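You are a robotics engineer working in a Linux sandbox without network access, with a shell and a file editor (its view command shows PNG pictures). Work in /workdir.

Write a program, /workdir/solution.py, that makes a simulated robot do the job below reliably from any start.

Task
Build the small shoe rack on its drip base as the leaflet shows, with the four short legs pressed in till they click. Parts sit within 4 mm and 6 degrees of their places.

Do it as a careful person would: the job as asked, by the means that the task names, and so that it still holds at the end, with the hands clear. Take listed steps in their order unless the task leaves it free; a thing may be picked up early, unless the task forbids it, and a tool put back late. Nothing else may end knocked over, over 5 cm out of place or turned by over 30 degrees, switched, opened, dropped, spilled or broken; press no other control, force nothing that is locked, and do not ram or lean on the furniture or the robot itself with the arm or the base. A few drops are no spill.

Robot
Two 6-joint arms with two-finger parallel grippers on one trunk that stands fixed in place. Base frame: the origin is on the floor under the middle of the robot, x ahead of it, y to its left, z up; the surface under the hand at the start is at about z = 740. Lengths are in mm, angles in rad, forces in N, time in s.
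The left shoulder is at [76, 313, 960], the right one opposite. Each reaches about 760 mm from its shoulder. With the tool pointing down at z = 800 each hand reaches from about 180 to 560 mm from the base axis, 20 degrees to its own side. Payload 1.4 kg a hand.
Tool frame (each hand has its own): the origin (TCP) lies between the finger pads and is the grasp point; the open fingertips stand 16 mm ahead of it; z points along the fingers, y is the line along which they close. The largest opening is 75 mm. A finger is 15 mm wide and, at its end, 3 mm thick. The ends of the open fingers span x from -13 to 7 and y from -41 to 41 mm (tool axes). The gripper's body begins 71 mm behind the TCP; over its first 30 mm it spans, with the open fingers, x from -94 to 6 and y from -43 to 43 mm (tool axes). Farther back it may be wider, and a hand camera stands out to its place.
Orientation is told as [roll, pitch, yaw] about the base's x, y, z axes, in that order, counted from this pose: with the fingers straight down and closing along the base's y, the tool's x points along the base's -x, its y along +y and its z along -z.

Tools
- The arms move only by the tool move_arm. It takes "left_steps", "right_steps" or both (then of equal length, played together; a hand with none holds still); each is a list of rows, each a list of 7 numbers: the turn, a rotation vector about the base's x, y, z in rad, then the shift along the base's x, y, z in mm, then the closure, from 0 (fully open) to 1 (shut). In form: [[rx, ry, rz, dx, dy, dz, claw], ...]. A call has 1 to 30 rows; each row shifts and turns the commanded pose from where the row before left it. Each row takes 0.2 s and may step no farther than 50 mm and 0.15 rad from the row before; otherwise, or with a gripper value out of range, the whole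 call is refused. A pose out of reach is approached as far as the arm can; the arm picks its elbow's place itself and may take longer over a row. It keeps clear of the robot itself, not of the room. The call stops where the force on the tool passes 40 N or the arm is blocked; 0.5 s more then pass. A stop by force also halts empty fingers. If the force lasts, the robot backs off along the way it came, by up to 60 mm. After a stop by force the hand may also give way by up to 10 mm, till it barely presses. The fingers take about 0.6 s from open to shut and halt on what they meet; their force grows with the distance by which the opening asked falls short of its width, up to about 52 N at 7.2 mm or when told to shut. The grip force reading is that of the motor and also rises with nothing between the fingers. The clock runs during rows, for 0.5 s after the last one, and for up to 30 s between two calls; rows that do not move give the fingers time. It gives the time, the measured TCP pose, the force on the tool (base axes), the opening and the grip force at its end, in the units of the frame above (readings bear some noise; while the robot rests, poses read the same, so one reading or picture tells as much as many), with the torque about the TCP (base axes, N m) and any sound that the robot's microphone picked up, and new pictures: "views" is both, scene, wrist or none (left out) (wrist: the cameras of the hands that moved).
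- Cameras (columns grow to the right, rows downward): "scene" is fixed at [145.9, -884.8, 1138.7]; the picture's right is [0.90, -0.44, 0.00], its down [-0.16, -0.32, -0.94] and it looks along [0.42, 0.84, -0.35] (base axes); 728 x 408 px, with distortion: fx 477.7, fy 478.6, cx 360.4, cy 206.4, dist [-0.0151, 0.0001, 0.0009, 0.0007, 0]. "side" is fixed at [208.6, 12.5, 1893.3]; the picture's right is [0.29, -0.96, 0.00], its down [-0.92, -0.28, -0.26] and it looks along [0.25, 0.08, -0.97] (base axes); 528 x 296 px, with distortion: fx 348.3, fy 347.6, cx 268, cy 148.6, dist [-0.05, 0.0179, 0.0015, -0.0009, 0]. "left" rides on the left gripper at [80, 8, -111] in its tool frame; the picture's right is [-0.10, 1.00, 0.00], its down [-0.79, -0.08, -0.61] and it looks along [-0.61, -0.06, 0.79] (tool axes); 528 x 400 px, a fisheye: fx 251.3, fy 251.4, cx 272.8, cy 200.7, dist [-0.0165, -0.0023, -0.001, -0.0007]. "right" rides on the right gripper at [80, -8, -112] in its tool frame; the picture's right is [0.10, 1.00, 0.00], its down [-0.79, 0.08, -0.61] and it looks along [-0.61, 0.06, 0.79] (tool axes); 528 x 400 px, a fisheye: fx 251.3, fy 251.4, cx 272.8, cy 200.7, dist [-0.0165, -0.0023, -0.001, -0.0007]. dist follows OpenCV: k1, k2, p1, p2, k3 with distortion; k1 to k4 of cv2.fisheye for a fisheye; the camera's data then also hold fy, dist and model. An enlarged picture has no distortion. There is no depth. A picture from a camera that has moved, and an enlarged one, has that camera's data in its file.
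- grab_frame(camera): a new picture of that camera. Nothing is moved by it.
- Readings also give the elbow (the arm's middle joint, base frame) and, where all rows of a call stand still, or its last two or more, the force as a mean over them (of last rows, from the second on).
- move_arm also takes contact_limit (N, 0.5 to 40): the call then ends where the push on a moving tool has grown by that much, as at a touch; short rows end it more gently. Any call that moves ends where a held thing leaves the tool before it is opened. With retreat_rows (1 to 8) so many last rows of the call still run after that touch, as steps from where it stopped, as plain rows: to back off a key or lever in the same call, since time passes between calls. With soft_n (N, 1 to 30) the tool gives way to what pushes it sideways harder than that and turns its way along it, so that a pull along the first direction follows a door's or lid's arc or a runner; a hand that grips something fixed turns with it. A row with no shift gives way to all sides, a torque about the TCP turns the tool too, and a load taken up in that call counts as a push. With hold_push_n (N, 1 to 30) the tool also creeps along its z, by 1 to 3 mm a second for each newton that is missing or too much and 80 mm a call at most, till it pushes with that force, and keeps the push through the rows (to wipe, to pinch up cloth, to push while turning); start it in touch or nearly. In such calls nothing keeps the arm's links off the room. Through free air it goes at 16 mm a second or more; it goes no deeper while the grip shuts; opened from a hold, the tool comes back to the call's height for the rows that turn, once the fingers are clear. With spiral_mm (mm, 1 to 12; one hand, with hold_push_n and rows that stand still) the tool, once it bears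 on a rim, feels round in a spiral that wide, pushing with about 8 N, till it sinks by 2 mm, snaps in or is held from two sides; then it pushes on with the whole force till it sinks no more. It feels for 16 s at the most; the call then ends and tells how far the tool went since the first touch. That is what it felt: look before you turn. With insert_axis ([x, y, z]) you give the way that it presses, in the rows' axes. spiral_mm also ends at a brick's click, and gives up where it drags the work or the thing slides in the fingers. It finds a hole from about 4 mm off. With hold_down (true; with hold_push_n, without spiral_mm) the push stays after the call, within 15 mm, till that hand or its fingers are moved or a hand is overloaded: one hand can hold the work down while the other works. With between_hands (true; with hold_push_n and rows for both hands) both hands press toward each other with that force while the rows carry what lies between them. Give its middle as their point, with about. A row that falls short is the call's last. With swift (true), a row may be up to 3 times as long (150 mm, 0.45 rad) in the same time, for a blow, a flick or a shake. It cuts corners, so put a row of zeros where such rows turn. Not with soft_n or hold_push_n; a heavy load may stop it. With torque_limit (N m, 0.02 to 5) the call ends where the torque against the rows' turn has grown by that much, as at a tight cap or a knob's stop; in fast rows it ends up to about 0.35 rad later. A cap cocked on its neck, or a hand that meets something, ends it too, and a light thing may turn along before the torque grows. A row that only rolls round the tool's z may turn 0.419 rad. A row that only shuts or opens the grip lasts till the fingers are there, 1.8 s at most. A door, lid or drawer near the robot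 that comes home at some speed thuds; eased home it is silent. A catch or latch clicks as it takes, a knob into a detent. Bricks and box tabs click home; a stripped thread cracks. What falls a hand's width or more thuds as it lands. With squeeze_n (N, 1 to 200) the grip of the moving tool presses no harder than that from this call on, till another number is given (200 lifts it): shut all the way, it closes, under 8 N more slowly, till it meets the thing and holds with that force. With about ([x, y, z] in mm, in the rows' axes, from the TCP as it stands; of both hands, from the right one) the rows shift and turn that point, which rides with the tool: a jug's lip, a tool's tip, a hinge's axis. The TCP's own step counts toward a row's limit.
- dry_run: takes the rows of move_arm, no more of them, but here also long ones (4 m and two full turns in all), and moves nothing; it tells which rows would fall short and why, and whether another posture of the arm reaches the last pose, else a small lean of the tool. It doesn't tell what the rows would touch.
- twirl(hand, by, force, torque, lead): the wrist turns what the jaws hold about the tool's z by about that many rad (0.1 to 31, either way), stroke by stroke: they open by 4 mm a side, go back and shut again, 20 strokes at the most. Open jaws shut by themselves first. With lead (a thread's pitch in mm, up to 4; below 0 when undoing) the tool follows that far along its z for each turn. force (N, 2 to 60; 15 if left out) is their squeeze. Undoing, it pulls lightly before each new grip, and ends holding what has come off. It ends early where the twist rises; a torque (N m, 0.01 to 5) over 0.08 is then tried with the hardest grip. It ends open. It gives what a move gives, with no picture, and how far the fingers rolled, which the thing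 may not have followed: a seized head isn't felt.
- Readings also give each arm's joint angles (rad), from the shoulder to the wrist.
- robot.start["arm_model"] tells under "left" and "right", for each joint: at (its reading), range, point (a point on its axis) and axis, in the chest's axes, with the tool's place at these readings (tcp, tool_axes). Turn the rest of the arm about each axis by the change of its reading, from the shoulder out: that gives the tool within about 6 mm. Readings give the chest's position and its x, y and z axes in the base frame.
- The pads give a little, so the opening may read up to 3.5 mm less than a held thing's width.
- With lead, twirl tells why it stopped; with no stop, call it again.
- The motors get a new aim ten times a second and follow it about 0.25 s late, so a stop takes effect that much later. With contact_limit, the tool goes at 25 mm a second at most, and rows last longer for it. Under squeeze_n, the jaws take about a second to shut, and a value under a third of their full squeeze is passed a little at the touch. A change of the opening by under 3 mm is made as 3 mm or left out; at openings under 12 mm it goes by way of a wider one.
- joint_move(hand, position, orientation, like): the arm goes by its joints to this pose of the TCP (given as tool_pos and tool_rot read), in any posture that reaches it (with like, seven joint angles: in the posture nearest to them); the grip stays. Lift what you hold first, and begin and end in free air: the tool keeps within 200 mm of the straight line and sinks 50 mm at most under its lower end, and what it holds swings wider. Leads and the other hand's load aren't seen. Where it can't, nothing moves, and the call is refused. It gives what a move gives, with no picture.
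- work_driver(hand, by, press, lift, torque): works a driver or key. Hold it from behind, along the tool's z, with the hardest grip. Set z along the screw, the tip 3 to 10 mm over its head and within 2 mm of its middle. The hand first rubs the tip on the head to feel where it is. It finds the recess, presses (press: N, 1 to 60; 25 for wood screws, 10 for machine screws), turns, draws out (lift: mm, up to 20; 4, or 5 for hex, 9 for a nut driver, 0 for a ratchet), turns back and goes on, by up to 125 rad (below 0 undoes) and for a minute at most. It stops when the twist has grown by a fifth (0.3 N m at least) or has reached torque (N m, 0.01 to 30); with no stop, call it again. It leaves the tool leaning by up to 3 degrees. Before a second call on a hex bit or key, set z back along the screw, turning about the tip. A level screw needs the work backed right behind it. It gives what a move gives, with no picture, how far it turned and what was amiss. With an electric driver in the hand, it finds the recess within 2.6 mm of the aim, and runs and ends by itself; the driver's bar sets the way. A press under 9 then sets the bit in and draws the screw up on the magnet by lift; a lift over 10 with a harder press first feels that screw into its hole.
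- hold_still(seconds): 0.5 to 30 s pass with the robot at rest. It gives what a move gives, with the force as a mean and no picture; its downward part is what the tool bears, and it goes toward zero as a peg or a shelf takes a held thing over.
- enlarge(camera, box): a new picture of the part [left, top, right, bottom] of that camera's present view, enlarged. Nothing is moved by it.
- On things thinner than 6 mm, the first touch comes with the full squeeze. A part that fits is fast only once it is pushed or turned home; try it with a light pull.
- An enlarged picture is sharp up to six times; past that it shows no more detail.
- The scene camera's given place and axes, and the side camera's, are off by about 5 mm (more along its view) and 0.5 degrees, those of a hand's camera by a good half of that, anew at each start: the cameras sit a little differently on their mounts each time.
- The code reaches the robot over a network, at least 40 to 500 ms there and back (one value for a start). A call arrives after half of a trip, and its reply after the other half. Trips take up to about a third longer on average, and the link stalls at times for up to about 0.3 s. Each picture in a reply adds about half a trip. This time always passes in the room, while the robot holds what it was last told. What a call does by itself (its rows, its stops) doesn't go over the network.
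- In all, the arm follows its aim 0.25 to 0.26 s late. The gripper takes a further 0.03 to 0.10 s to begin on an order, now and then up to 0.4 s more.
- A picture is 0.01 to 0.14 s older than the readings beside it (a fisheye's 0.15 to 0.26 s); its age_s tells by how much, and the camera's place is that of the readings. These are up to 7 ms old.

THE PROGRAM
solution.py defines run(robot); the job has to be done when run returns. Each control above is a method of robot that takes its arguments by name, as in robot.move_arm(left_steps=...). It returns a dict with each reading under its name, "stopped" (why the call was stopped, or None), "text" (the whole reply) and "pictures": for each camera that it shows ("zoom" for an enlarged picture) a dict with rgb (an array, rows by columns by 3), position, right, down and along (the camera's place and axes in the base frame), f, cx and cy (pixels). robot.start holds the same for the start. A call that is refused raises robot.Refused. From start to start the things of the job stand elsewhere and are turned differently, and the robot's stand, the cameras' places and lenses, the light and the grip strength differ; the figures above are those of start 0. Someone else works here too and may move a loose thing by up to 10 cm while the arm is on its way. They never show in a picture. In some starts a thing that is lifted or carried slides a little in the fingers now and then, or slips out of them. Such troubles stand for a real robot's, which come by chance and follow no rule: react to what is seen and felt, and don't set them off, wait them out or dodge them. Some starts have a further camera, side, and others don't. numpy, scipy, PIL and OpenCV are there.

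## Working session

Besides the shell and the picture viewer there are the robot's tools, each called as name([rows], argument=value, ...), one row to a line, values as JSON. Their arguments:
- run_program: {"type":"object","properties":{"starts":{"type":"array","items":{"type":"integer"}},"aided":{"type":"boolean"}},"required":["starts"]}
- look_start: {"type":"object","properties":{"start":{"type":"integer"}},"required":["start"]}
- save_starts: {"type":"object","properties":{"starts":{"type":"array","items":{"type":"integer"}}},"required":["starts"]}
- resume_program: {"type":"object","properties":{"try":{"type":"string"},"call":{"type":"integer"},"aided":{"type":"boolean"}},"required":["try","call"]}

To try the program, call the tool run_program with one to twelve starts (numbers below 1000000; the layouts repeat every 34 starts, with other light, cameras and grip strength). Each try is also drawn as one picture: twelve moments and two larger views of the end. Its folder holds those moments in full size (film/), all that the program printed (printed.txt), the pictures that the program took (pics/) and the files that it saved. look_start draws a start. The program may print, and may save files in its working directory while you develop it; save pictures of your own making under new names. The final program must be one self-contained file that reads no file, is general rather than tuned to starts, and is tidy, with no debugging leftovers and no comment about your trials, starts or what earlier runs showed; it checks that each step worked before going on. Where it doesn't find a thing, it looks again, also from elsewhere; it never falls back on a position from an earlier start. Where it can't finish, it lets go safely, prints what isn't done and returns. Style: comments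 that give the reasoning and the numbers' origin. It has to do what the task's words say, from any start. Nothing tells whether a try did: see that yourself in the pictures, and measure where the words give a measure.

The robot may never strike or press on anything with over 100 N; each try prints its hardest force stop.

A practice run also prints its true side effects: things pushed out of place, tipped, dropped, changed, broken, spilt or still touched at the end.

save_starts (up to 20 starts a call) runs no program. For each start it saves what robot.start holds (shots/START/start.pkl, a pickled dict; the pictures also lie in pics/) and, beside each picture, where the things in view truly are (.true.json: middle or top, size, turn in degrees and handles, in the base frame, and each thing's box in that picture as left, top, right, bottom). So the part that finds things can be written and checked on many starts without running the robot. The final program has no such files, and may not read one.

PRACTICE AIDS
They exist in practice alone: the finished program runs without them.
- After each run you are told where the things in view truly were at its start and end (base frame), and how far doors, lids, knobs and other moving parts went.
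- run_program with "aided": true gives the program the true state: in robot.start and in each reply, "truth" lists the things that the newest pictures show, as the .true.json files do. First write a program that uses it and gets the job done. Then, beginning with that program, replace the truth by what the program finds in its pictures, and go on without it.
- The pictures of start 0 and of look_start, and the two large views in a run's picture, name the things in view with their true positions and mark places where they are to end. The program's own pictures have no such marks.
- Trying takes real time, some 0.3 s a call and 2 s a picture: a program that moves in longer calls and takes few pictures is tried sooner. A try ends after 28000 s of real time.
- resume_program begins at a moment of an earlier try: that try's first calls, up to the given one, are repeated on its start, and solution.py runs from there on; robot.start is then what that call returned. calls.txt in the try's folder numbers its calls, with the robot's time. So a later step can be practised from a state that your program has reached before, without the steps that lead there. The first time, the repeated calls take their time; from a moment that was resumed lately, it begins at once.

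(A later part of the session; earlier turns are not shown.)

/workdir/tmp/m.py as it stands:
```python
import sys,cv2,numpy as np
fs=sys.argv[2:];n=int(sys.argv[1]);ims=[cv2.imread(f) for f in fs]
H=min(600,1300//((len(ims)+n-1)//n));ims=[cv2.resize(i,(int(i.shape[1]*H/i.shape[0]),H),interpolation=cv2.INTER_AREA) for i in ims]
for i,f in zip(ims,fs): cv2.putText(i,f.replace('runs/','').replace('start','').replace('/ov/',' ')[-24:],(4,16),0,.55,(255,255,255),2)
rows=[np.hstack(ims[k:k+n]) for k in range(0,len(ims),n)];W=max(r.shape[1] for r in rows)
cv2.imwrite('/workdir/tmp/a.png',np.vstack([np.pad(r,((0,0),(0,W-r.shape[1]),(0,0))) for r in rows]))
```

```bash
cd /workdir && sed -n 305,440p runs/036_start133/printed.txt | cut -c1-230 | grep -v "find hand"
```

```text
    [101] go l [500.0 0.0 900.0] err [-1.1 -0.0 -0.9 0.4 0.6 -0.4] q [-0.51  0.6   2.23 -0.95 -0.02  1.52] t 264.2
    [102] open r 26 -> 26.0 [-1.1 0.3 -0.7 0.0 0.1 0.0]
    [103] open r 26 -> 26.0 [0.0 0.0 0.0 0.0 0.0 0.0]
    [103] go r [486.8 -63.3 921.5] err [0.5 -2.9 0.3 -0.2 0.5 -0.5] q [ 0.25  0.43  1.96  0.03  0.59 -1.75] t 272.0
  [104] look17 x1 r[-0.5 0.1 3.4 -0.2 0.0 -0.1] hand:-1.00[2.2 1.0 0.3 -0.0 0.1 0.0] base:0.64[0.1 1.7 0.0 0.0 0.0 0.1] held 0.69[0.4 -0.0 0.2 0.0 0.0 0.0] 0.6s
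    [105] line r [485.6 -65.2 920.4] err [0.4 -0.6 -0.6 -0.2 0.1 -0.1] F [ 1. -0.  1.] 
    [106] line r [494.2 -50.2 906.0] err [-0.1 0.7 -1.2 -0.0 0.3 0.0] F [-3. -1.  1.] 
    [107] line r [502.5 -34.5 892.1] err [0.6 0.9 -0.1 -0.2 0.2 -0.1] F [-2. -1. -1.] 
    [108] open r 0 -> 9.7 [-1.4 0.5 -0.4 0.2 0.2 0.3]
    [109] open l 26 -> 25.6 [3.0 1.2 3.6 -0.3 -0.5 0.5]
    [110] line l [463.2 21.1 913.4] err [1.2 -0.1 -0.8 -0.3 0.0 0.0] F [ 1. -1. -1.] 
CHECKPOINT call 111 t 289.9 pics 32 cpu 62
== leg cost 1.1 right [ 0.  0. 51.] z[ 0.87  0.   -0.5 ] 
    [112] go r [690.0 -67.7 831.6] err [0.4 0.9 1.4 -0.2 0.0 0.3] q [ 0.37  1.06  1.12 -0.11 -0.02  0.03] t 296.1
    [113] shake r [690.0 -67.7 831.6] err [-4.2 -2.1 -11.3 -0.4 1.4 0.2] F [ 1.  0. -0.] ()
    [114] open l 0 -> 0.0 [0.2 0.5 0.7 0.1 -0.2 -0.1]
    [115] open l 0 -> 0.0 [0.0 0.0 0.0 0.0 0.0 0.0]
    [115] go l [553.1 4.1 878.5] err [-1.4 1.7 -2.5 0.3 0.5 0.1] q [-0.52  0.66  1.68 -0.01 -0.33 -1.38] t 308.5
  [118] look18 x3 r[-1.8 -0.4 2.2 0.0 0.1 -0.6] l[-5.7 -4.6 -4.1 0.4 0.6 0.2] base:0.56[-1.3 -1.0 0.0 0.0 0.0 -0.3] held 0.82[0.6 -0.0 -2.9 -0.0 1.2 0.0] 1.8s
    * leg [ 2.5  5.4 22.7] -> [ 7.2 10.2 24.4]
    [119] line r [693.8 -67.8 826.2] err [4.0 0.5 10.5 0.2 -0.7 0.3] F [-4. -1.  0.] 
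    [120] shake r [693.8 -67.8 826.2] err [2.3 1.6 3.7 0.2 -0.2 -0.1] F [1. 2. 0.] ()
    [121] shake r [693.8 -67.8 826.2] err [-3.0 -1.5 -7.8 -0.3 0.5 0.0] F [-2. -1. -1.] ()
    [122] shake r [693.8 -67.8 826.2] err [1.9 -1.6 1.0 0.2 -0.1 -0.2] F [-3. -1. -0.] ()
  [124] look19 x2 r[-0.4 0.6 -0.1 -0.0 0.0 0.0] l[-0.7 0.1 2.8 0.6 0.5 -0.4] base:0.52[-0.3 -0.2 0.0 0.0 0.0 -0.1] held 0.75[0.4 0.0 -4.3 -0.0 1.2 0.1] 1.1s
    * leg [-2.4 -0.3 29. ] -> [-0.6  0.4 29.8]
    [125] line r [695.1 -67.8 825.3] err [1.5 -0.1 4.1 -0.1 -0.5 0.0] F [-2. -0.  1.] 
    [126] shake r [695.1 -67.8 825.3] err [0.0 1.1 -1.5 0.1 0.2 0.2] F [ 4.  2. -0.] ()
    [127] shake r [695.1 -67.8 825.3] err [-2.6 0.5 -2.7 -0.1 0.5 -0.1] F [-2. -1.  0.] ()
    [128] shake r [695.1 -67.8 825.3] err [1.5 -0.1 2.6 0.0 -0.2 0.1] F [ 0.  0. -0.] ()
    [129] line r [695.1 -67.8 808.3] err [1.7 -0.0 8.0 0.1 -0.8 -0.2] F [-1. -1.  2.] 
    [130] shake r [695.1 -67.8 813.3] err [-1.3 0.1 -1.4 0.1 -0.2 0.1] F [-2. -1.  1.] ((0, 0, -3),)
    [131] shake r [695.1 -67.8 808.9] err [-2.1 0.5 -10.9 0.3 -0.4 0.0] F [ 1.  0. -0.] ((0, 0, -5),)
    [132] shake r [695.1 -67.8 797.3] err [-2.2 1.4 -1.6 0.4 -1.0 0.0] F [-4. -2.  7.] ((0, 0, -7),)
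    [133] line r [692.9 -66.4 795.7] err [1.6 -0.4 -1.3 0.6 -1.6 -0.2] F [-2. -1. 10.] (0, 0, -10)
   [134] !! stopped in row 4 (right hand): the arm was blocked; the commanded pose is now the measured one
    * in [-3.5 -6.5  1.2]
    [135] relax r [0.1 0.2 0.4 0.0 -0.1 0.0] bias [0.0 0.0 0.0 0.0 0.0 0.0] F [0. 0. 1.]
    [136] line r [697.0 -66.7 831.4] err [-0.2 -0.2 -6.6 -0.1 0.2 -0.1] F [ 2.  1. -0.] 
    [137] shake r [695.1 -67.8 831.3] err [-2.1 1.1 -1.5 -0.1 0.3 0.0] F [-4. -2.  0.] ()
    [137] open l 0 -> 0.0 [0.0 0.0 0.0 0.0 0.0 0.0]
    [138] open l 0 -> 0.0 [0.0 0.0 0.0 0.0 0.0 0.0]
    [138] go l [527.5 -10.0 804.8] err [0.8 2.1 5.2 -0.2 -0.3 0.6] q [-0.7   0.84  1.89 -0.59  0.19 -1.49] t 365.9
  [141] look20 x3 r[0.3 -0.6 0.7 -0.0 -0.0 -0.1] l[-1.9 -0.3 -0.1 0.3 -0.2 0.0] base:0.52[0.4 0.3 0.0 0.0 0.0 -0.1] held 0.82[1.0 0.0 -4.8 -0.0 7.4 0.0] 1.5s
    * leg [ 2.5  0.8 32.5] -> [ 4.6  6.  33.3]
    [142] line r [695.3 -67.7 826.1] err [-1.9 -1.5 -4.9 -0.4 0.7 -0.3] F [3. 1. 0.] 
    [143] shake r [695.3 -67.7 826.1] err [1.6 -0.5 0.4 -0.0 0.1 0.1] F [-2. -0.  1.] ()
    [144] shake r [695.3 -67.7 826.1] err [0.0 0.1 0.4 0.1 -0.2 -0.0] F [-1. -1.  0.] ()
  [146] look21 x2 r[0.2 0.3 -0.3 -0.0 0.0 0.1] l[-0.1 -0.3 -0.8 0.1 0.4 -0.2] base:0.34[-0.1 -0.0 0.0 0.0 0.0 -0.0] held 0.82[1.0 0.0 -4.7 0.0 8.3 -0.0] 1.1s
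    * leg [-0.  -0.3 28.3] -> [ 0.4 -0.1 28. ]
    [147] line r [695.3 -67.9 826.2] err [-0.8 -1.6 -1.4 -0.2 0.2 -0.2] F [ 2.  2. -0.] 
    [148] shake r [695.3 -67.9 826.2] err [1.0 1.6 2.8 0.1 -0.5 0.2] F [ 2.  0. -0.] ()
    [149] shake r [695.3 -67.9 826.2] err [-2.0 -0.3 -1.8 -0.1 0.3 0.1] F [ 1.  1. -0.] ()
    [150] shake r [695.3 -67.9 826.2] err [2.4 0.0 4.9 0.2 -0.4 0.0] F [0. 0. 0.] ()
    [151] line r [695.3 -67.9 809.2] err [0.5 0.8 5.9 0.2 -0.5 -0.0] F [-1. -1.  2.] 
    [152] shake r [695.3 -67.9 812.1] err [-1.8 -0.1 -0.7 0.1 -0.6 0.0] F [-1. -1.  2.] ((0, 0, -3),)
    [153] shake r [695.3 -67.9 808.3] err [-2.9 0.2 -6.5 0.2 -0.8 0.0] F [0. 0. 1.] ((0, 0, -5),)
    [154] shake r [695.3 -67.9 798.8] err [-1.6 0.0 -2.8 0.1 -0.6 0.1] F [-2. -1.  6.] ((0, 0, -7),)
    [155] line r [693.7 -67.8 795.9] err [-0.8 -0.7 -0.7 0.2 -0.3 0.0] F [ 1.  1. 14.] (0, 0, -10)
    [156] line r [692.9 -68.5 795.2] err [-0.5 -0.5 -0.4 0.1 -0.3 0.0] F [ 2.  1. 18.] (0, 0, -14)
   [157] !! stopped in row 4 (right hand): the arm was blocked (hand on something outside); the commanded pose is now the measured one
    * in [0.2 0.2 5.2]
    [158] relax r [0.3 -0.0 0.6 -0.0 -0.0 -0.0] bias [0.0 0.0 0.0 0.0 0.0 0.0] F [-1.  0.  2.]
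    [159] line r [692.7 -68.7 832.3] err [-0.2 -0.3 -4.4 -0.1 0.1 -0.2] F [ 2.  1. -0.] 
    [160] shake r [695.3 -67.9 832.2] err [-1.4 1.2 -1.7 -0.1 0.4 0.1] F [-1. -1. -0.] ()
    [160] open l 0 -> 0.0 [0.0 0.0 0.0 0.0 0.0 0.0]
    [161] open l 0 -> 0.0 [0.0 0.0 0.0 0.0 0.0 0.0]
    [161] go l [604.6 52.5 949.6] err [1.2 -1.2 5.3 -0.7 0.3 0.0] q [-0.48  0.59  1.77 -0.35 -0.05 -1.68] t 421.4
  [164] look22 x3 r[0.1 0.4 0.4 0.0 0.0 0.1] l[0.9 0.0 3.0 0.1 0.4 0.1] base:0.59[0.1 1.1 0.0 0.0 0.0 -0.3] held 0.68[-0.0 0.0 -3.5 0.0 8.6 -0.1] 1.7s
    * leg [ 2.1  0.3 32.3] -> [ 1.9 -3.  33.3]
    [165] line r [692.9 -70.0 825.7] err [-0.3 -0.6 -0.5 -0.1 0.2 0.0] F [1. 0. 1.] 
    [166] shake r [692.9 -70.0 825.7] err [-1.1 -0.3 -2.2 -0.1 0.3 -0.1] F [2. 1. 1.] ()
    [167] shake r [692.9 -70.0 825.7] err [-0.9 0.1 -0.3 -0.0 -0.1 0.2] F [-3. -1. -0.] ()
    [168] shake r [692.9 -70.0 825.7] err [0.4 -0.1 1.6 0.2 -0.0 -0.1] F [-0. -0. -0.] ()
  [170] look23 x2 r[-0.2 0.3 0.2 0.0 0.0 0.0] l[0.1 -0.7 -1.1 -0.3 -0.7 -0.1] base:0.51[0.0 0.2 0.0 0.0 0.0 -0.0] held 0.75[0.2 0.1 -3.8 -0.0 8.7 0.0] 1.3s
    * leg [-0.3 -0.3 29.5] -> [ 0.3 -0.4 29.6]
    [171] line r [693.0 -70.2 825.8] err [0.6 -0.6 1.7 -0.1 -0.1 -0.1] F [1. 1. 0.] 
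    [172] shake r [693.0 -70.2 825.8] err [-2.0 -1.3 -2.2 -0.1 0.1 -0.1] F [-1.  0.  0.] ()
    [173] shake r [693.0 -70.2 825.8] err [2.2 3.2 4.7 0.3 -0.5 0.2] F [ 3.  0. -0.] ()
    [174] shake r [693.0 -70.2 825.8] err [0.9 -1.9 0.1 -0.0 0.2 -0.0] F [-2. -1. -0.] ()
    [175] line r [693.0 -70.2 808.8] err [1.0 0.2 6.2 0.1 -0.2 0.1] F [-3. -1.  2.] 
    [176] shake r [693.0 -70.2 812.0] err [0.0 1.0 2.1 0.4 -0.3 0.2] F [-2. -1.  4.] ((0, 0, -3),)
    [177] shake r [693.0 -70.2 811.1] err [-1.4 0.9 -8.4 0.2 -0.3 0.2] F [2. 2. 1.] ((0, 0, -5),)
    [178] shake r [693.0 -70.2 799.6] err [-1.7 0.6 -3.0 0.1 -0.5 0.2] F [-2. -1.  9.] ((0, 0, -7),)
    [179] line r [691.3 -69.6 796.6] err [-0.9 1.5 -1.0 0.1 -0.1 0.3] F [ 1.  0. 16.] (0, 0, -10)
    [180] line r [690.4 -68.1 795.6] err [-1.1 0.5 -1.1 0.0 -0.1 0.0] F [ 1. -1. 19.] (0, 0, -14)
   [181] !! stopped in row 4 (right hand): the arm was blocked (hand on something outside); the commanded pose is now the measured one
    * in [ 2.1 -0.9  3.8]
    [182] relax r [0.5 -0.9 0.6 -0.0 -0.0 -0.1] bias [0.0 0.0 0.0 0.0 0.0 0.0] F [-2. -0.  2.]
    [183] line r [690.9 -69.3 831.9] err [-2.3 -1.9 -4.9 -0.2 0.2 -0.4] F [2. 2. 0.] 
    [184] shake r [693.0 -70.2 831.8] err [-2.8 0.4 -3.2 -0.2 0.6 0.2] F [ 0.  1. -0.] ()
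    [184] open l 0 -> 0.0 [0.0 0.0 0.0 0.0 0.0 0.0]
    [185] open l 0 -> 0.0 [0.0 0.0 0.0 0.0 0.0 0.0]
    [185] go l [618.0 91.2 891.2] err [-0.0 -1.3 -2.0 0.2 0.4 0.1] q [-0.31  0.87  1.09  0.58 -0.41 -1.28] t 480.1
  [188] look24 x3 r[0.4 0.2 0.4 -0.0 0.0 -0.0] l[3.6 0.6 -1.3 0.3 0.3 0.3] base:0.51[0.7 1.1 0.0 0.0 0.0 -0.2] held 0.75[0.5 -0.0 -0.8 0.0 8.9 -0.1] 2.5s
    * leg [ 2.6  2.  30.9] -> [ 0.6 -2.  29.9]
    [189] line r [689.0 -71.9 827.1] err [1.2 -0.2 0.3 -0.2 0.1 -0.3] F [ 2.  1. -0.] 
    [190] shake r [689.0 -71.9 827.1] err [0.6 -0.9 -1.1 0.1 0.1 0.0] F [2. 0. 0.] ()
    [191] shake r [689.0 -71.9 827.1] err [-1.3 0.6 0.3 0.0 -0.1 0.1] F [-1. -0. -1.] ()
    [192] shake r [689.0 -71.9 827.1] err [3.0 -0.2 3.3 0.1 -0.3 0.0] F [-2. -0.  0.] ()
  [194] look25 x2 r[-0.0 0.1 0.3 -0.0 0.0 -0.0] l[-1.1 0.7 -0.2 -0.1 -0.4 0.4] base:0.37[-0.0 0.3 0.0 0.0 0.0 -0.1] held 0.90[0.8 -0.0 -1.1 0.0 8.8 -0.0] 1.4s
    * leg [-2.5 -2.  31.3] -> [-2.1 -2.3 31.4]
    [195] line r [689.1 -72.3 827.3] err [3.0 1.4 4.6 0.2 -0.6 0.1] F [ 3.  1. -0.] 
    [196] shake r [689.1 -72.3 827.3] err [-1.1 -1.0 -2.6 -0.1 0.4 -0.1] F [-2. -0.  1.] ()
    [197] shake r [689.1 -72.3 827.3] err [-0.4 0.9 -1.2 -0.0 0.0 0.2] F [ 1. -0.  0.] ()
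    [198] shake r [689.1 -72.3 827.3] err [-1.4 0.5 -2.8 -0.1 0.4 -0.2] F [-0.  1.  0.] ()
    [199] line r [689.1 -72.3 810.3] err [1.2 0.0 6.1 0.1 -0.4 0.2] F [-3. -2.  3.] 
    [200] shake r [689.1 -72.3 813.4] err [0.7 -1.3 1.9 0.3 -0.7 0.1] F [-1. -0.  3.] ((0, 0, -3),)
    [201] shake r [689.1 -72.3 812.2] err [0.2 -0.5 1.0 0.0 -0.6 0.1] F [-4. -3.  4.] ((0, 0, -5),)
   [202] !! heard: snap
    [202] shake r [689.1 -72.3 810.2] err [-1.0 -1.2 -13.5 -0.2 0.2 0.3] F [7. 2. 4.] ((0, 0, -7),)
    * in [-0.1  1.8 -2.5]
    [203] relax r [1.3 -0.8 2.5 0.1 -0.3 -0.1] bias [1.5 -0.5 5.5 0.0 -0.7 -0.0] F [6. 3. 0.]
    [204] open r 26 -> 25.6 [-0.2 0.4 -0.4 -0.0 -0.0 0.0]
    [205] line r [689.3 -73.9 830.8] err [-0.3 -0.2 -0.9 0.1 -0.3 0.0] F [ 2.  1. -2.] 
CHECKPOINT call 205 t 528.8 pics 52 cpu 76
== leg cost 5.7 left [ 0.  0. 51.] z[ 0.64  0.   -0.77] HANDOVER [500.   0. 900.] z[ 0.84 -0.48 -0.26] [ 0.  0. 51.] z[ 0.77  0.   -0.64]
    [207] open l 26 -> 26.0 [1.6 0.6 -0.7 -0.2 0.5 0.2]
```

```bash
cd /workdir && cat dev/drops.py dev/inject.py; for f in runs/0*/printed.txt; do n=$(grep -c -E "left the tool|slipped" $f); if [ $n -gt 0 ]; then echo "== $f"; grep -n -E "left the tool|slipped|INJECT|DROP" $f | cut -c1-200 | head -6; fi; done
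```

```text
"""Practice only: lets parts fall on purpose, to exercise the recovery."""
from hooks import *
def install(job,chance,plan=None):
    rng=np.random.default_rng(start_number());D=dict(at=None,n=0,last=None)
    pick=Job.pick
    def mypick(self,arm,part,k):
        new=arm.held is not part;pick(self,arm,part,k)
        if new:
            D['n']+=1
            if part is not D['last'] and (D['n'] in plan if plan else rng.random()<chance.get(part.kind,0)): D.update(at=S['t']+rng.uniform(2,5.5),arm=arm,last=part)
    Job.pick=mypick
    spy=job.robot;raw=Spy.__getattr__(spy,'move_arm')
    def move_arm(**kw):
        (key,rows),=kw.items()
        if D['at'] is not None and D['arm'].held is None: D['at']=None
        if D['at'] is None or not key.startswith(D['arm'].side) or S['t']+0.2*len(rows)<D['at']: return raw(**kw)
        k=int(np.clip((D['at']-S['t'])/0.2,1,min(len(rows),24)));D['at']=None;w=WIDTH[D['arm'].held.kind]+8
        r=raw(**{key:rows[:k]+[[0]*6+[1-w/75.5]]*3+[[0]*6+[1]]*3})
        print(f"   [{S['calls']}] !! INJECTED DROP of {D['arm'].held.kind} at",r[D['arm'].side+'_tool_pos'],r[D['arm'].side+'_grip_width'],flush=True)
        return {**r,'stopped':'injected'}
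    spy.move_arm=move_arm
import drops
if start_number()<100: drops.install(job,dict(leg=.15,bar=.25,rod=.25,post=.25,handle=.5))
== runs/025_start43/printed.txt
390:   [188] !! stopped in row 24 (right hand): the held thing left the tool; the commanded pose is now the measured one
391:TROUBLE the right arm was stopped: stopped in row 24 (right hand): the held thing left the tool; the commanded pose is now the measured one
== runs/025_start59/printed.txt
277:   [94] !! stopped in row 16 (left hand): the held thing left the tool; the commanded pose is now the measured one
278:TROUBLE the left arm was stopped: stopped in row 16 (left hand): the held thing left the tool; the commanded pose is now the measured one
== runs/026_start31/printed.txt
229:   [70] !! stopped in row 19 (left hand): the held thing left the tool; the commanded pose is now the measured one
232:Trying anew: the left arm was stopped: stopped in row 19 (left hand): the held thing left the tool; the commanded pose is now the measured one.
== runs/034_start11/printed.txt
179:   [33] !! INJECTED DROP of leg at [590.0, -177.8, 838.9] 0.0
180:Trying anew: the leg slipped out of the fingers.
340:   [123] !! INJECTED DROP of leg at [425.7, 171.1, 863.5] 0.0
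341:Trying anew: the leg slipped out of the fingers.
486:   [221] !! INJECTED DROP of bar at [508.3, 105.4, 905.2] 0.0
487:Trying anew: the bar slipped out of the fingers.
== runs/034_start19/printed.txt
403:   [117] !! INJECTED DROP of leg at [246.4, 330.8, 876.7] 0.0
404:Trying anew: the leg slipped out of the fingers.
== runs/034_start3/printed.txt
229:   [52] !! INJECTED DROP of bar at [518.6, 93.5, 905.3] 0.0
230:Trying anew: the bar slipped out of the fingers.
== runs/034_start43/printed.txt
218:   [57] !! INJECTED DROP of leg at [535.1, 216.1, 851.1] 0.0
219:Trying anew: the leg slipped out of the fingers.
396:   [185] !! INJECTED DROP of bar at [585.5, 177.0, 855.3] 0.0
397:Trying anew: the bar slipped out of the fingers.
586:   [246] !! INJECTED DROP of bar at [546.8, -55.4, 904.7] 0.0
587:Trying anew: the bar slipped out of the fingers.
== runs/036_start37/printed.txt
359:   [109] !! INJECTED DROP of leg at [727.0, -138.0, 839.1] 0.0
360:Trying anew: the leg slipped out of the fingers.
596:   [287] !! INJECTED DROP of bar at [663.1, -156.7, 855.6] 0.0
597:Trying anew: the bar slipped out of the fingers.
814:   [393] !! INJECTED DROP of bar at [600.4, 139.0, 878.9] 0.0
815:Trying anew: the bar slipped out of the fingers.
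== runs/036_start46/printed.txt
258:   [83] !! INJECTED DROP of leg at [440.1, 357.1, 911.5] 0.0
259:Trying anew: the leg slipped out of the fingers.
== runs/036_start48/printed.txt
615:   [354] !! INJECTED DROP of post at [604.4, 158.6, 980.9] 0.0
616:Trying anew: the post slipped out of the fingers.
== runs/036_start50/printed.txt
423:   [167] !! INJECTED DROP of bar at [591.8, 35.1, 872.8] 0.0
424:Trying anew: the bar slipped out of the fingers.
541:   [215] !! INJECTED DROP of bar at [578.1, -197.0, 870.5] 0.0
542:Trying anew: the bar slipped out of the fingers.
872:   [430] !! INJECTED DROP of post at [539.2, 76.8, 963.0] 0.0
873:Trying anew: the post slipped out of the fingers.
```

```bash
cd /workdir && for f in 025_start43 025_start59 026_start31; do echo == $f; grep -n -E "^==|left the tool" runs/$f/printed.txt | cut -c1-150 | grep -B2 -m1 "left the tool"; done; grep -l -i -E "slid|slip" runs/*/*.txt | head -30; ls runs | wc -l; ls runs/036_start50
```

```text
== 025_start43
336:== bar cost 0.8 left [ 0.  0. 27.] z[ 0.    0.5  -0.87] 
378:== bar cost 1.4 right [  0. -20.  27.] z[ 0.   -0.5  -0.87] 
390:   [188] !! stopped in row 24 (right hand): the held thing left the tool; the commanded pose is now the measured one
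== 025_start59
230:== leg cost 1.0 left [ 0.  0. 42.] z[ 0.64  0.   -0.77] 
266:== leg cost 0.9 left [ 0.  0. 42.] z[ 0.5   0.   -0.87] 
277:   [94] !! stopped in row 16 (left hand): the held thing left the tool; the commanded pose is now the measured one
== 026_start31
179:== restage bar cost 1.3 left [ 0.  0. 27.] z[ 0.    0.5  -0.87] -> [ 332. -100.] -150
202:== drag cost 0.8 left [-157.   68.   34.] z[ 0.26  0.22 -0.94] -> [570.  69.] -72
229:   [70] !! stopped in row 19 (left hand): the held thing left the tool; the commanded pose is now the measured one
runs/013_start8/printed.txt
runs/024_start1/printed.txt
runs/024_start15/printed.txt
runs/024_start25/printed.txt
runs/024_start7/printed.txt
runs/034_start11/printed.txt
runs/034_start19/printed.txt
runs/034_start3/printed.txt
runs/034_start43/printed.txt
runs/036_start37/printed.txt
runs/036_start46/printed.txt
runs/036_start48/printed.txt
runs/036_start50/printed.txt
88
calls.txt
ck
film
film.png
hunt
ov
pics
printed.txt
solution.py
```

```bash
cd /workdir && grep -n -E "hunt |slipped|missed|isn't where" runs/036_start37/printed.txt | cut -c1-170 | tail -32; ls runs/036_start37/hunt | wc -l; grep -n -E "hunt |slipped|missed|isn't where" runs/036_start50/printed.txt | cut -c1-170 | tail -42
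```

```text
1944:   hunt rod at [633.5 66.9 898.7] z[-0.8 -0.6 0.3] y[-0.1 0.6 0.8] hit 76/316 agreed 0 lead -44 cpu 440
1951:   hunt rod at [634.5 65.9 899.4] z[-0.8 -0.6 0.3] y[-0.1 0.5 0.8] hit 64/311 agreed 0 lead -54 cpu 443
1962:   hunt rod at [613.3 606.3 782.0] z[-0.4 -0.9 0.1] y[-0.9 0.3 -0.3] hit 15/32 agreed 0 lead 3 cpu 446
1973:   hunt rod at [560.7 584.2 916.7] z[0.3 0.9 0.4] y[-0.3 -0.4 0.9] hit 63/108 agreed 1 lead 22 cpu 448
1981:   hunt rod at [650.7 625.4 874.3] z[0.7 -0.7 0.1] y[-0.4 -0.3 0.8] hit 86/230 agreed 1 lead -2 cpu 451
1989:   hunt rod at [650.4 625.3 874.6] z[0.7 -0.7 0.1] y[-0.4 -0.3 0.8] hit 87/231 agreed 0 lead -1 cpu 454
2000:   hunt rod at [392.8 596.6 892.6] z[-0.2 -1.0 -0.2] y[-0.1 0.2 -1.0] hit 13/25 agreed 0 lead 4 cpu 457
2011:   hunt rod at [392.9 594.6 893.0] z[-0.2 -0.9 -0.3] y[-0.1 0.3 -0.9] hit 106/265 agreed 0 lead 5 cpu 460
2022:   hunt rod at [570.9 634.8 888.9] z[0.6 -0.7 0.3] y[-0.5 -0.1 0.8] hit 34/66 agreed 1 lead 9 cpu 463
2030:   hunt rod at [580.4 644.4 875.6] z[0.7 -0.7 0.3] y[-0.5 -0.1 0.9] hit 88/174 agreed 2 lead 22 cpu 465
2045:Trying anew: the rod isn't where it was.
2063:   hunt rod at [512.3 571.5 871.7] z[0.9 -0.3 -0.2] y[0.0 -0.6 0.8] hit 23/36 agreed 0 lead 9 cpu 484
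2074:   hunt rod at [683.9 609.9 847.2] z[-0.2 -0.8 -0.6] y[-0.7 -0.3 0.7] hit 51/115 agreed 1 lead 8 cpu 486
2082:   hunt rod at [653.9 652.9 755.2] z[0.0 -1.0 -0.0] y[-1.0 -0.0 0.1] hit 154/353 agreed 2 lead 13 cpu 489
2095:Trying anew: the fingers missed the rod.
2111:Trying anew: the fingers missed the rod.
2129:Trying anew: the fingers missed the rod.
2147:Trying anew: the fingers missed the rod.
2170:Trying anew: the fingers missed the rod.
2192:Trying anew: the fingers missed the rod.
2209:Trying anew: the fingers missed the rod.
2225:Trying anew: the fingers missed the rod.
2241:Trying anew: the fingers missed the rod.
2267:Trying anew: the fingers missed the rod.
2285:Trying anew: the fingers missed the rod.
2307:Trying anew: the fingers missed the rod.
2327:Trying anew: the fingers missed the rod.
2346:Trying anew: the fingers missed the rod.
2366:Trying anew: the fingers missed the rod.
2385:Trying anew: the fingers missed the rod.
2395:dbg.DeadEnd: the fingers missed the rod
2401:                                                                                                                                                                     
38
424:Trying anew: the bar slipped out of the fingers.
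452:   hunt bar at [516.2 37.6 826.7] z[-0.9 -0.0 -0.5] y[-0.5 -0.3 0.8] hit 15/33 agreed 0 lead 0 cpu 59
478:   hunt bar at [589.7 39.4 753.0] z[0.0 -0.0 1.0] y[1.0 -0.2 -0.0] hit 160/207 agreed 1 lead 8 cpu 66
492:   hunt bar at [590.6 38.7 751.4] z[0.0 -0.0 1.0] y[1.0 -0.2 -0.0] hit 308/418 agreed 2 lead 24 cpu 72
542:Trying anew: the bar slipped out of the fingers.
570:   hunt bar at [522.7 -224.5 828.8] z[-1.0 0.2 -0.3] y[0.3 0.2 -0.9] hit 14/36 agreed 0 lead 0 cpu 83
596:   hunt bar at [565.8 -206.1 746.0] z[-0.0 -0.0 1.0] y[-1.0 0.0 -0.0] hit 174/232 agreed 1 lead 14 cpu 91
610:   hunt bar at [565.9 -206.1 746.0] z[-0.0 0.0 1.0] y[-1.0 0.0 -0.0] hit 307/410 agreed 2 lead 28 cpu 97
873:Trying anew: the post slipped out of the fingers.
886:   hunt post at [541.0 78.8 864.2] z[-0.0 -0.1 1.0] y[0.5 0.9 0.1] hit 13/19 agreed 0 lead 6 cpu 146
897:   hunt post at [537.8 80.4 863.4] z[0.0 -0.0 1.0] y[0.5 0.9 0.0] hit 63/127 agreed 1 lead 15 cpu 149
905:   hunt post at [542.9 79.1 856.0] z[0.1 -0.0 1.0] y[0.5 0.9 -0.0] hit 163/300 agreed 2 lead 49 cpu 152
920:Trying anew: the fingers missed the post.
951:Trying anew: the post slipped out of the fingers.
964:   hunt post at [272.9 379.1 740.1] z[0.1 -0.7 0.7] y[-0.1 0.7 0.7] hit 8/13 agreed 0 lead 3 cpu 161
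971:   hunt post at [268.9 381.2 742.1] z[-0.0 -0.6 0.8] y[-0.1 0.8 0.6] hit 22/45 agreed 1 lead 5 cpu 164
979:   hunt post at [275.4 381.6 742.0] z[-0.1 -0.6 0.8] y[-0.1 0.8 0.6] hit 76/152 agreed 2 lead 19 cpu 167
987:Trying anew: the post isn't where it was.
1005:   hunt post at [641.3 54.1 786.7] z[-0.5 0.1 0.8] y[-0.7 0.5 -0.5] hit 9/11 agreed 0 lead 5 cpu 172
1016:   hunt post at [275.1 67.0 738.3] z[0.6 0.0 0.8] y[-0.7 0.6 0.5] hit 7/15 agreed 0 lead 1 cpu 175
1023:   hunt post at [275.5 67.3 738.0] z[0.6 0.0 0.8] y[-0.7 0.6 0.5] hit 9/183 agreed 0 lead -60 cpu 177
1030:   hunt post at [275.8 67.0 737.9] z[0.6 0.0 0.8] y[-0.7 0.6 0.5] hit 11/216 agreed 0 lead -71 cpu 181
1041:   hunt post at [302.4 606.9 783.0] z[0.9 0.4 -0.3] y[0.2 0.3 0.9] hit 20/38 agreed 0 lead 6 cpu 184
1052:   hunt post at [305.0 605.2 782.0] z[0.9 0.3 -0.4] y[0.3 0.3 0.9] hit 77/208 agreed 0 lead -10 cpu 188
1063:   hunt post at [501.2 692.6 739.8] z[-0.3 -0.7 0.6] y[-0.4 -0.4 -0.8] hit 10/32 agreed 0 lead -2 cpu 191
1074:   hunt post at [501.0 692.7 739.8] z[-0.3 -0.7 0.6] y[-0.4 -0.4 -0.8] hit 10/32 agreed 0 lead -2 cpu 195
1082:   hunt post at [654.4 -5.0 768.9] z[-0.5 0.4 0.8] y[-0.8 -0.1 -0.5] hit 18/45 agreed 0 lead 1 cpu 199
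1093:   hunt post at [317.6 -157.4 808.4] z[-0.3 -0.8 -0.5] y[0.1 -0.6 0.8] hit 25/56 agreed 0 lead 3 cpu 202
1104:   hunt post at [288.6 -337.4 744.4] z[-0.0 0.9 0.5] y[1.0 -0.1 0.2] hit 39/137 agreed 0 lead -13 cpu 206
1111:   hunt post at [288.8 -337.5 744.3] z[-0.0 0.9 0.5] y[1.0 -0.1 0.2] hit 31/104 agreed 0 lead -9 cpu 210
1118:   hunt post at [288.7 -338.1 745.0] z[-0.0 0.9 0.5] y[1.0 -0.1 0.2] hit 23/88 agreed 0 lead -11 cpu 213
1128:   hunt post at [546.8 104.1 931.6] z[-0.1 -0.3 -1.0] y[-0.4 0.9 -0.2] hit 44/83 agreed 0 lead -1 cpu 217
1138:   hunt post at [548.7 103.6 930.6] z[-0.1 -0.0 -1.0] y[-0.3 0.9 0.0] hit 95/179 agreed 1 lead 27 cpu 221
1146:   hunt post at [550.3 103.4 928.6] z[-0.0 -0.0 -1.0] y[-0.3 0.9 -0.0] hit 123/285 agreed 1 lead 14 cpu 224
```

```bash
cd /workdir && grep -n -E "hunt |Trying" runs/036_start37/printed.txt | cut -c1-150 | sed -n 1,50p | awk '{print NR": "$0}' | sed -n 14,40p; python3 tmp/m.py 1 runs/036_start37/hunt/{25,26,27}.jpg
```

```text
14: 843:   hunt bar at [553.9 141.2 832.5] z[-0.8 -0.4 -0.5] y[0.6 0.0 -0.8] hit 16/38 agreed 0 lead 1 cpu 159
15: 869:   hunt bar at [596.6 130.2 814.5] z[-0.4 0.2 -0.9] y[-0.9 -0.0 0.4] hit 95/223 agreed 1 lead 16 cpu 167
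16: 883:   hunt bar at [611.8 149.0 823.3] z[-0.5 -0.0 -0.9] y[0.8 0.2 -0.5] hit 150/379 agreed 2 lead 4 cpu 174
17: 897:   hunt bar at [611.6 149.1 822.9] z[-0.5 -0.0 -0.9] y[0.8 0.2 -0.5] hit 180/494 agreed 2 lead 3 cpu 182
18: 911:   hunt bar at [607.9 148.1 820.1] z[-0.4 -0.1 -0.9] y[0.9 0.2 -0.4] hit 155/382 agreed 0 lead 5 cpu 189
19: 937:   hunt bar at [594.0 144.9 789.5] z[0.0 0.0 1.0] y[-1.0 -0.2 0.0] hit 336/610 agreed 1 lead 56 cpu 206
20: 951:   hunt bar at [594.3 145.2 788.9] z[-0.0 0.0 1.0] y[1.0 0.2 -0.0] hit 402/598 agreed 2 lead 41 cpu 215
21: 1073:Trying anew: the rod doesn't sit in its place.
22: 1090:Trying anew: the rod slipped out of the fingers.
23: 1101:   hunt rod at [666.3 -5.9 856.6] z[-0.3 0.0 1.0] y[0.2 -1.0 0.1] hit 30/54 agreed 0 lead 10 cpu 243
24: 1109:   hunt rod at [669.4 -7.3 857.1] z[-0.3 0.0 1.0] y[0.2 -1.0 0.1] hit 88/183 agreed 1 lead 19 cpu 245
25: 1116:   hunt rod at [669.0 -7.6 858.7] z[-0.3 0.1 1.0] y[0.2 -1.0 0.1] hit 121/350 agreed 1 lead -12 cpu 248
26: 1124:   hunt rod at [667.6 10.6 824.9] z[-1.0 -0.2 0.1] y[0.2 -1.0 0.0] hit 166/301 agreed 0 lead 47 cpu 252
27: 1135:   hunt rod at [667.8 10.7 824.4] z[-1.0 -0.2 0.1] y[0.2 -1.0 0.0] hit 174/399 agreed 0 lead 17 cpu 257
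28: 1146:   hunt rod at [666.5 10.4 819.9] z[-1.0 -0.2 0.1] y[0.2 -1.0 0.0] hit 190/335 agreed 1 lead 58 cpu 262
29: 1154:   hunt rod at [667.5 10.8 818.8] z[-1.0 -0.2 0.1] y[0.2 -1.0 0.0] hit 230/364 agreed 2 lead 85 cpu 265
30: 1267:Trying anew: the rod doesn't go in.
31: 1361:Trying anew: the rod doesn't go in.
32: 1454:Trying anew: the rod doesn't go in.
33: 1557:Trying anew: the rod doesn't go in.
34: 1669:Trying anew: the rod doesn't go in.
35: 1775:Trying anew: the rod doesn't go in.
36: 1893:Trying anew: the rod doesn't sit in its place.
37: 1911:Trying anew: the rod slipped out of the fingers.
38: 1923:   hunt rod at [634.6 68.1 897.2] z[-0.8 -0.6 0.3] y[-0.1 0.5 0.8] hit 17/32 agreed 0 lead 5 cpu 432
39: 1930:   hunt rod at [633.9 66.6 898.1] z[-0.8 -0.6 0.3] y[-0.1 0.6 0.8] hit 52/202 agreed 0 lead -25 cpu 434
40: 1937:   hunt rod at [634.7 67.1 898.7] z[-0.8 -0.6 0.3] y[-0.1 0.5 0.8] hit 63/241 agreed 0 lead -29 cpu 437
```

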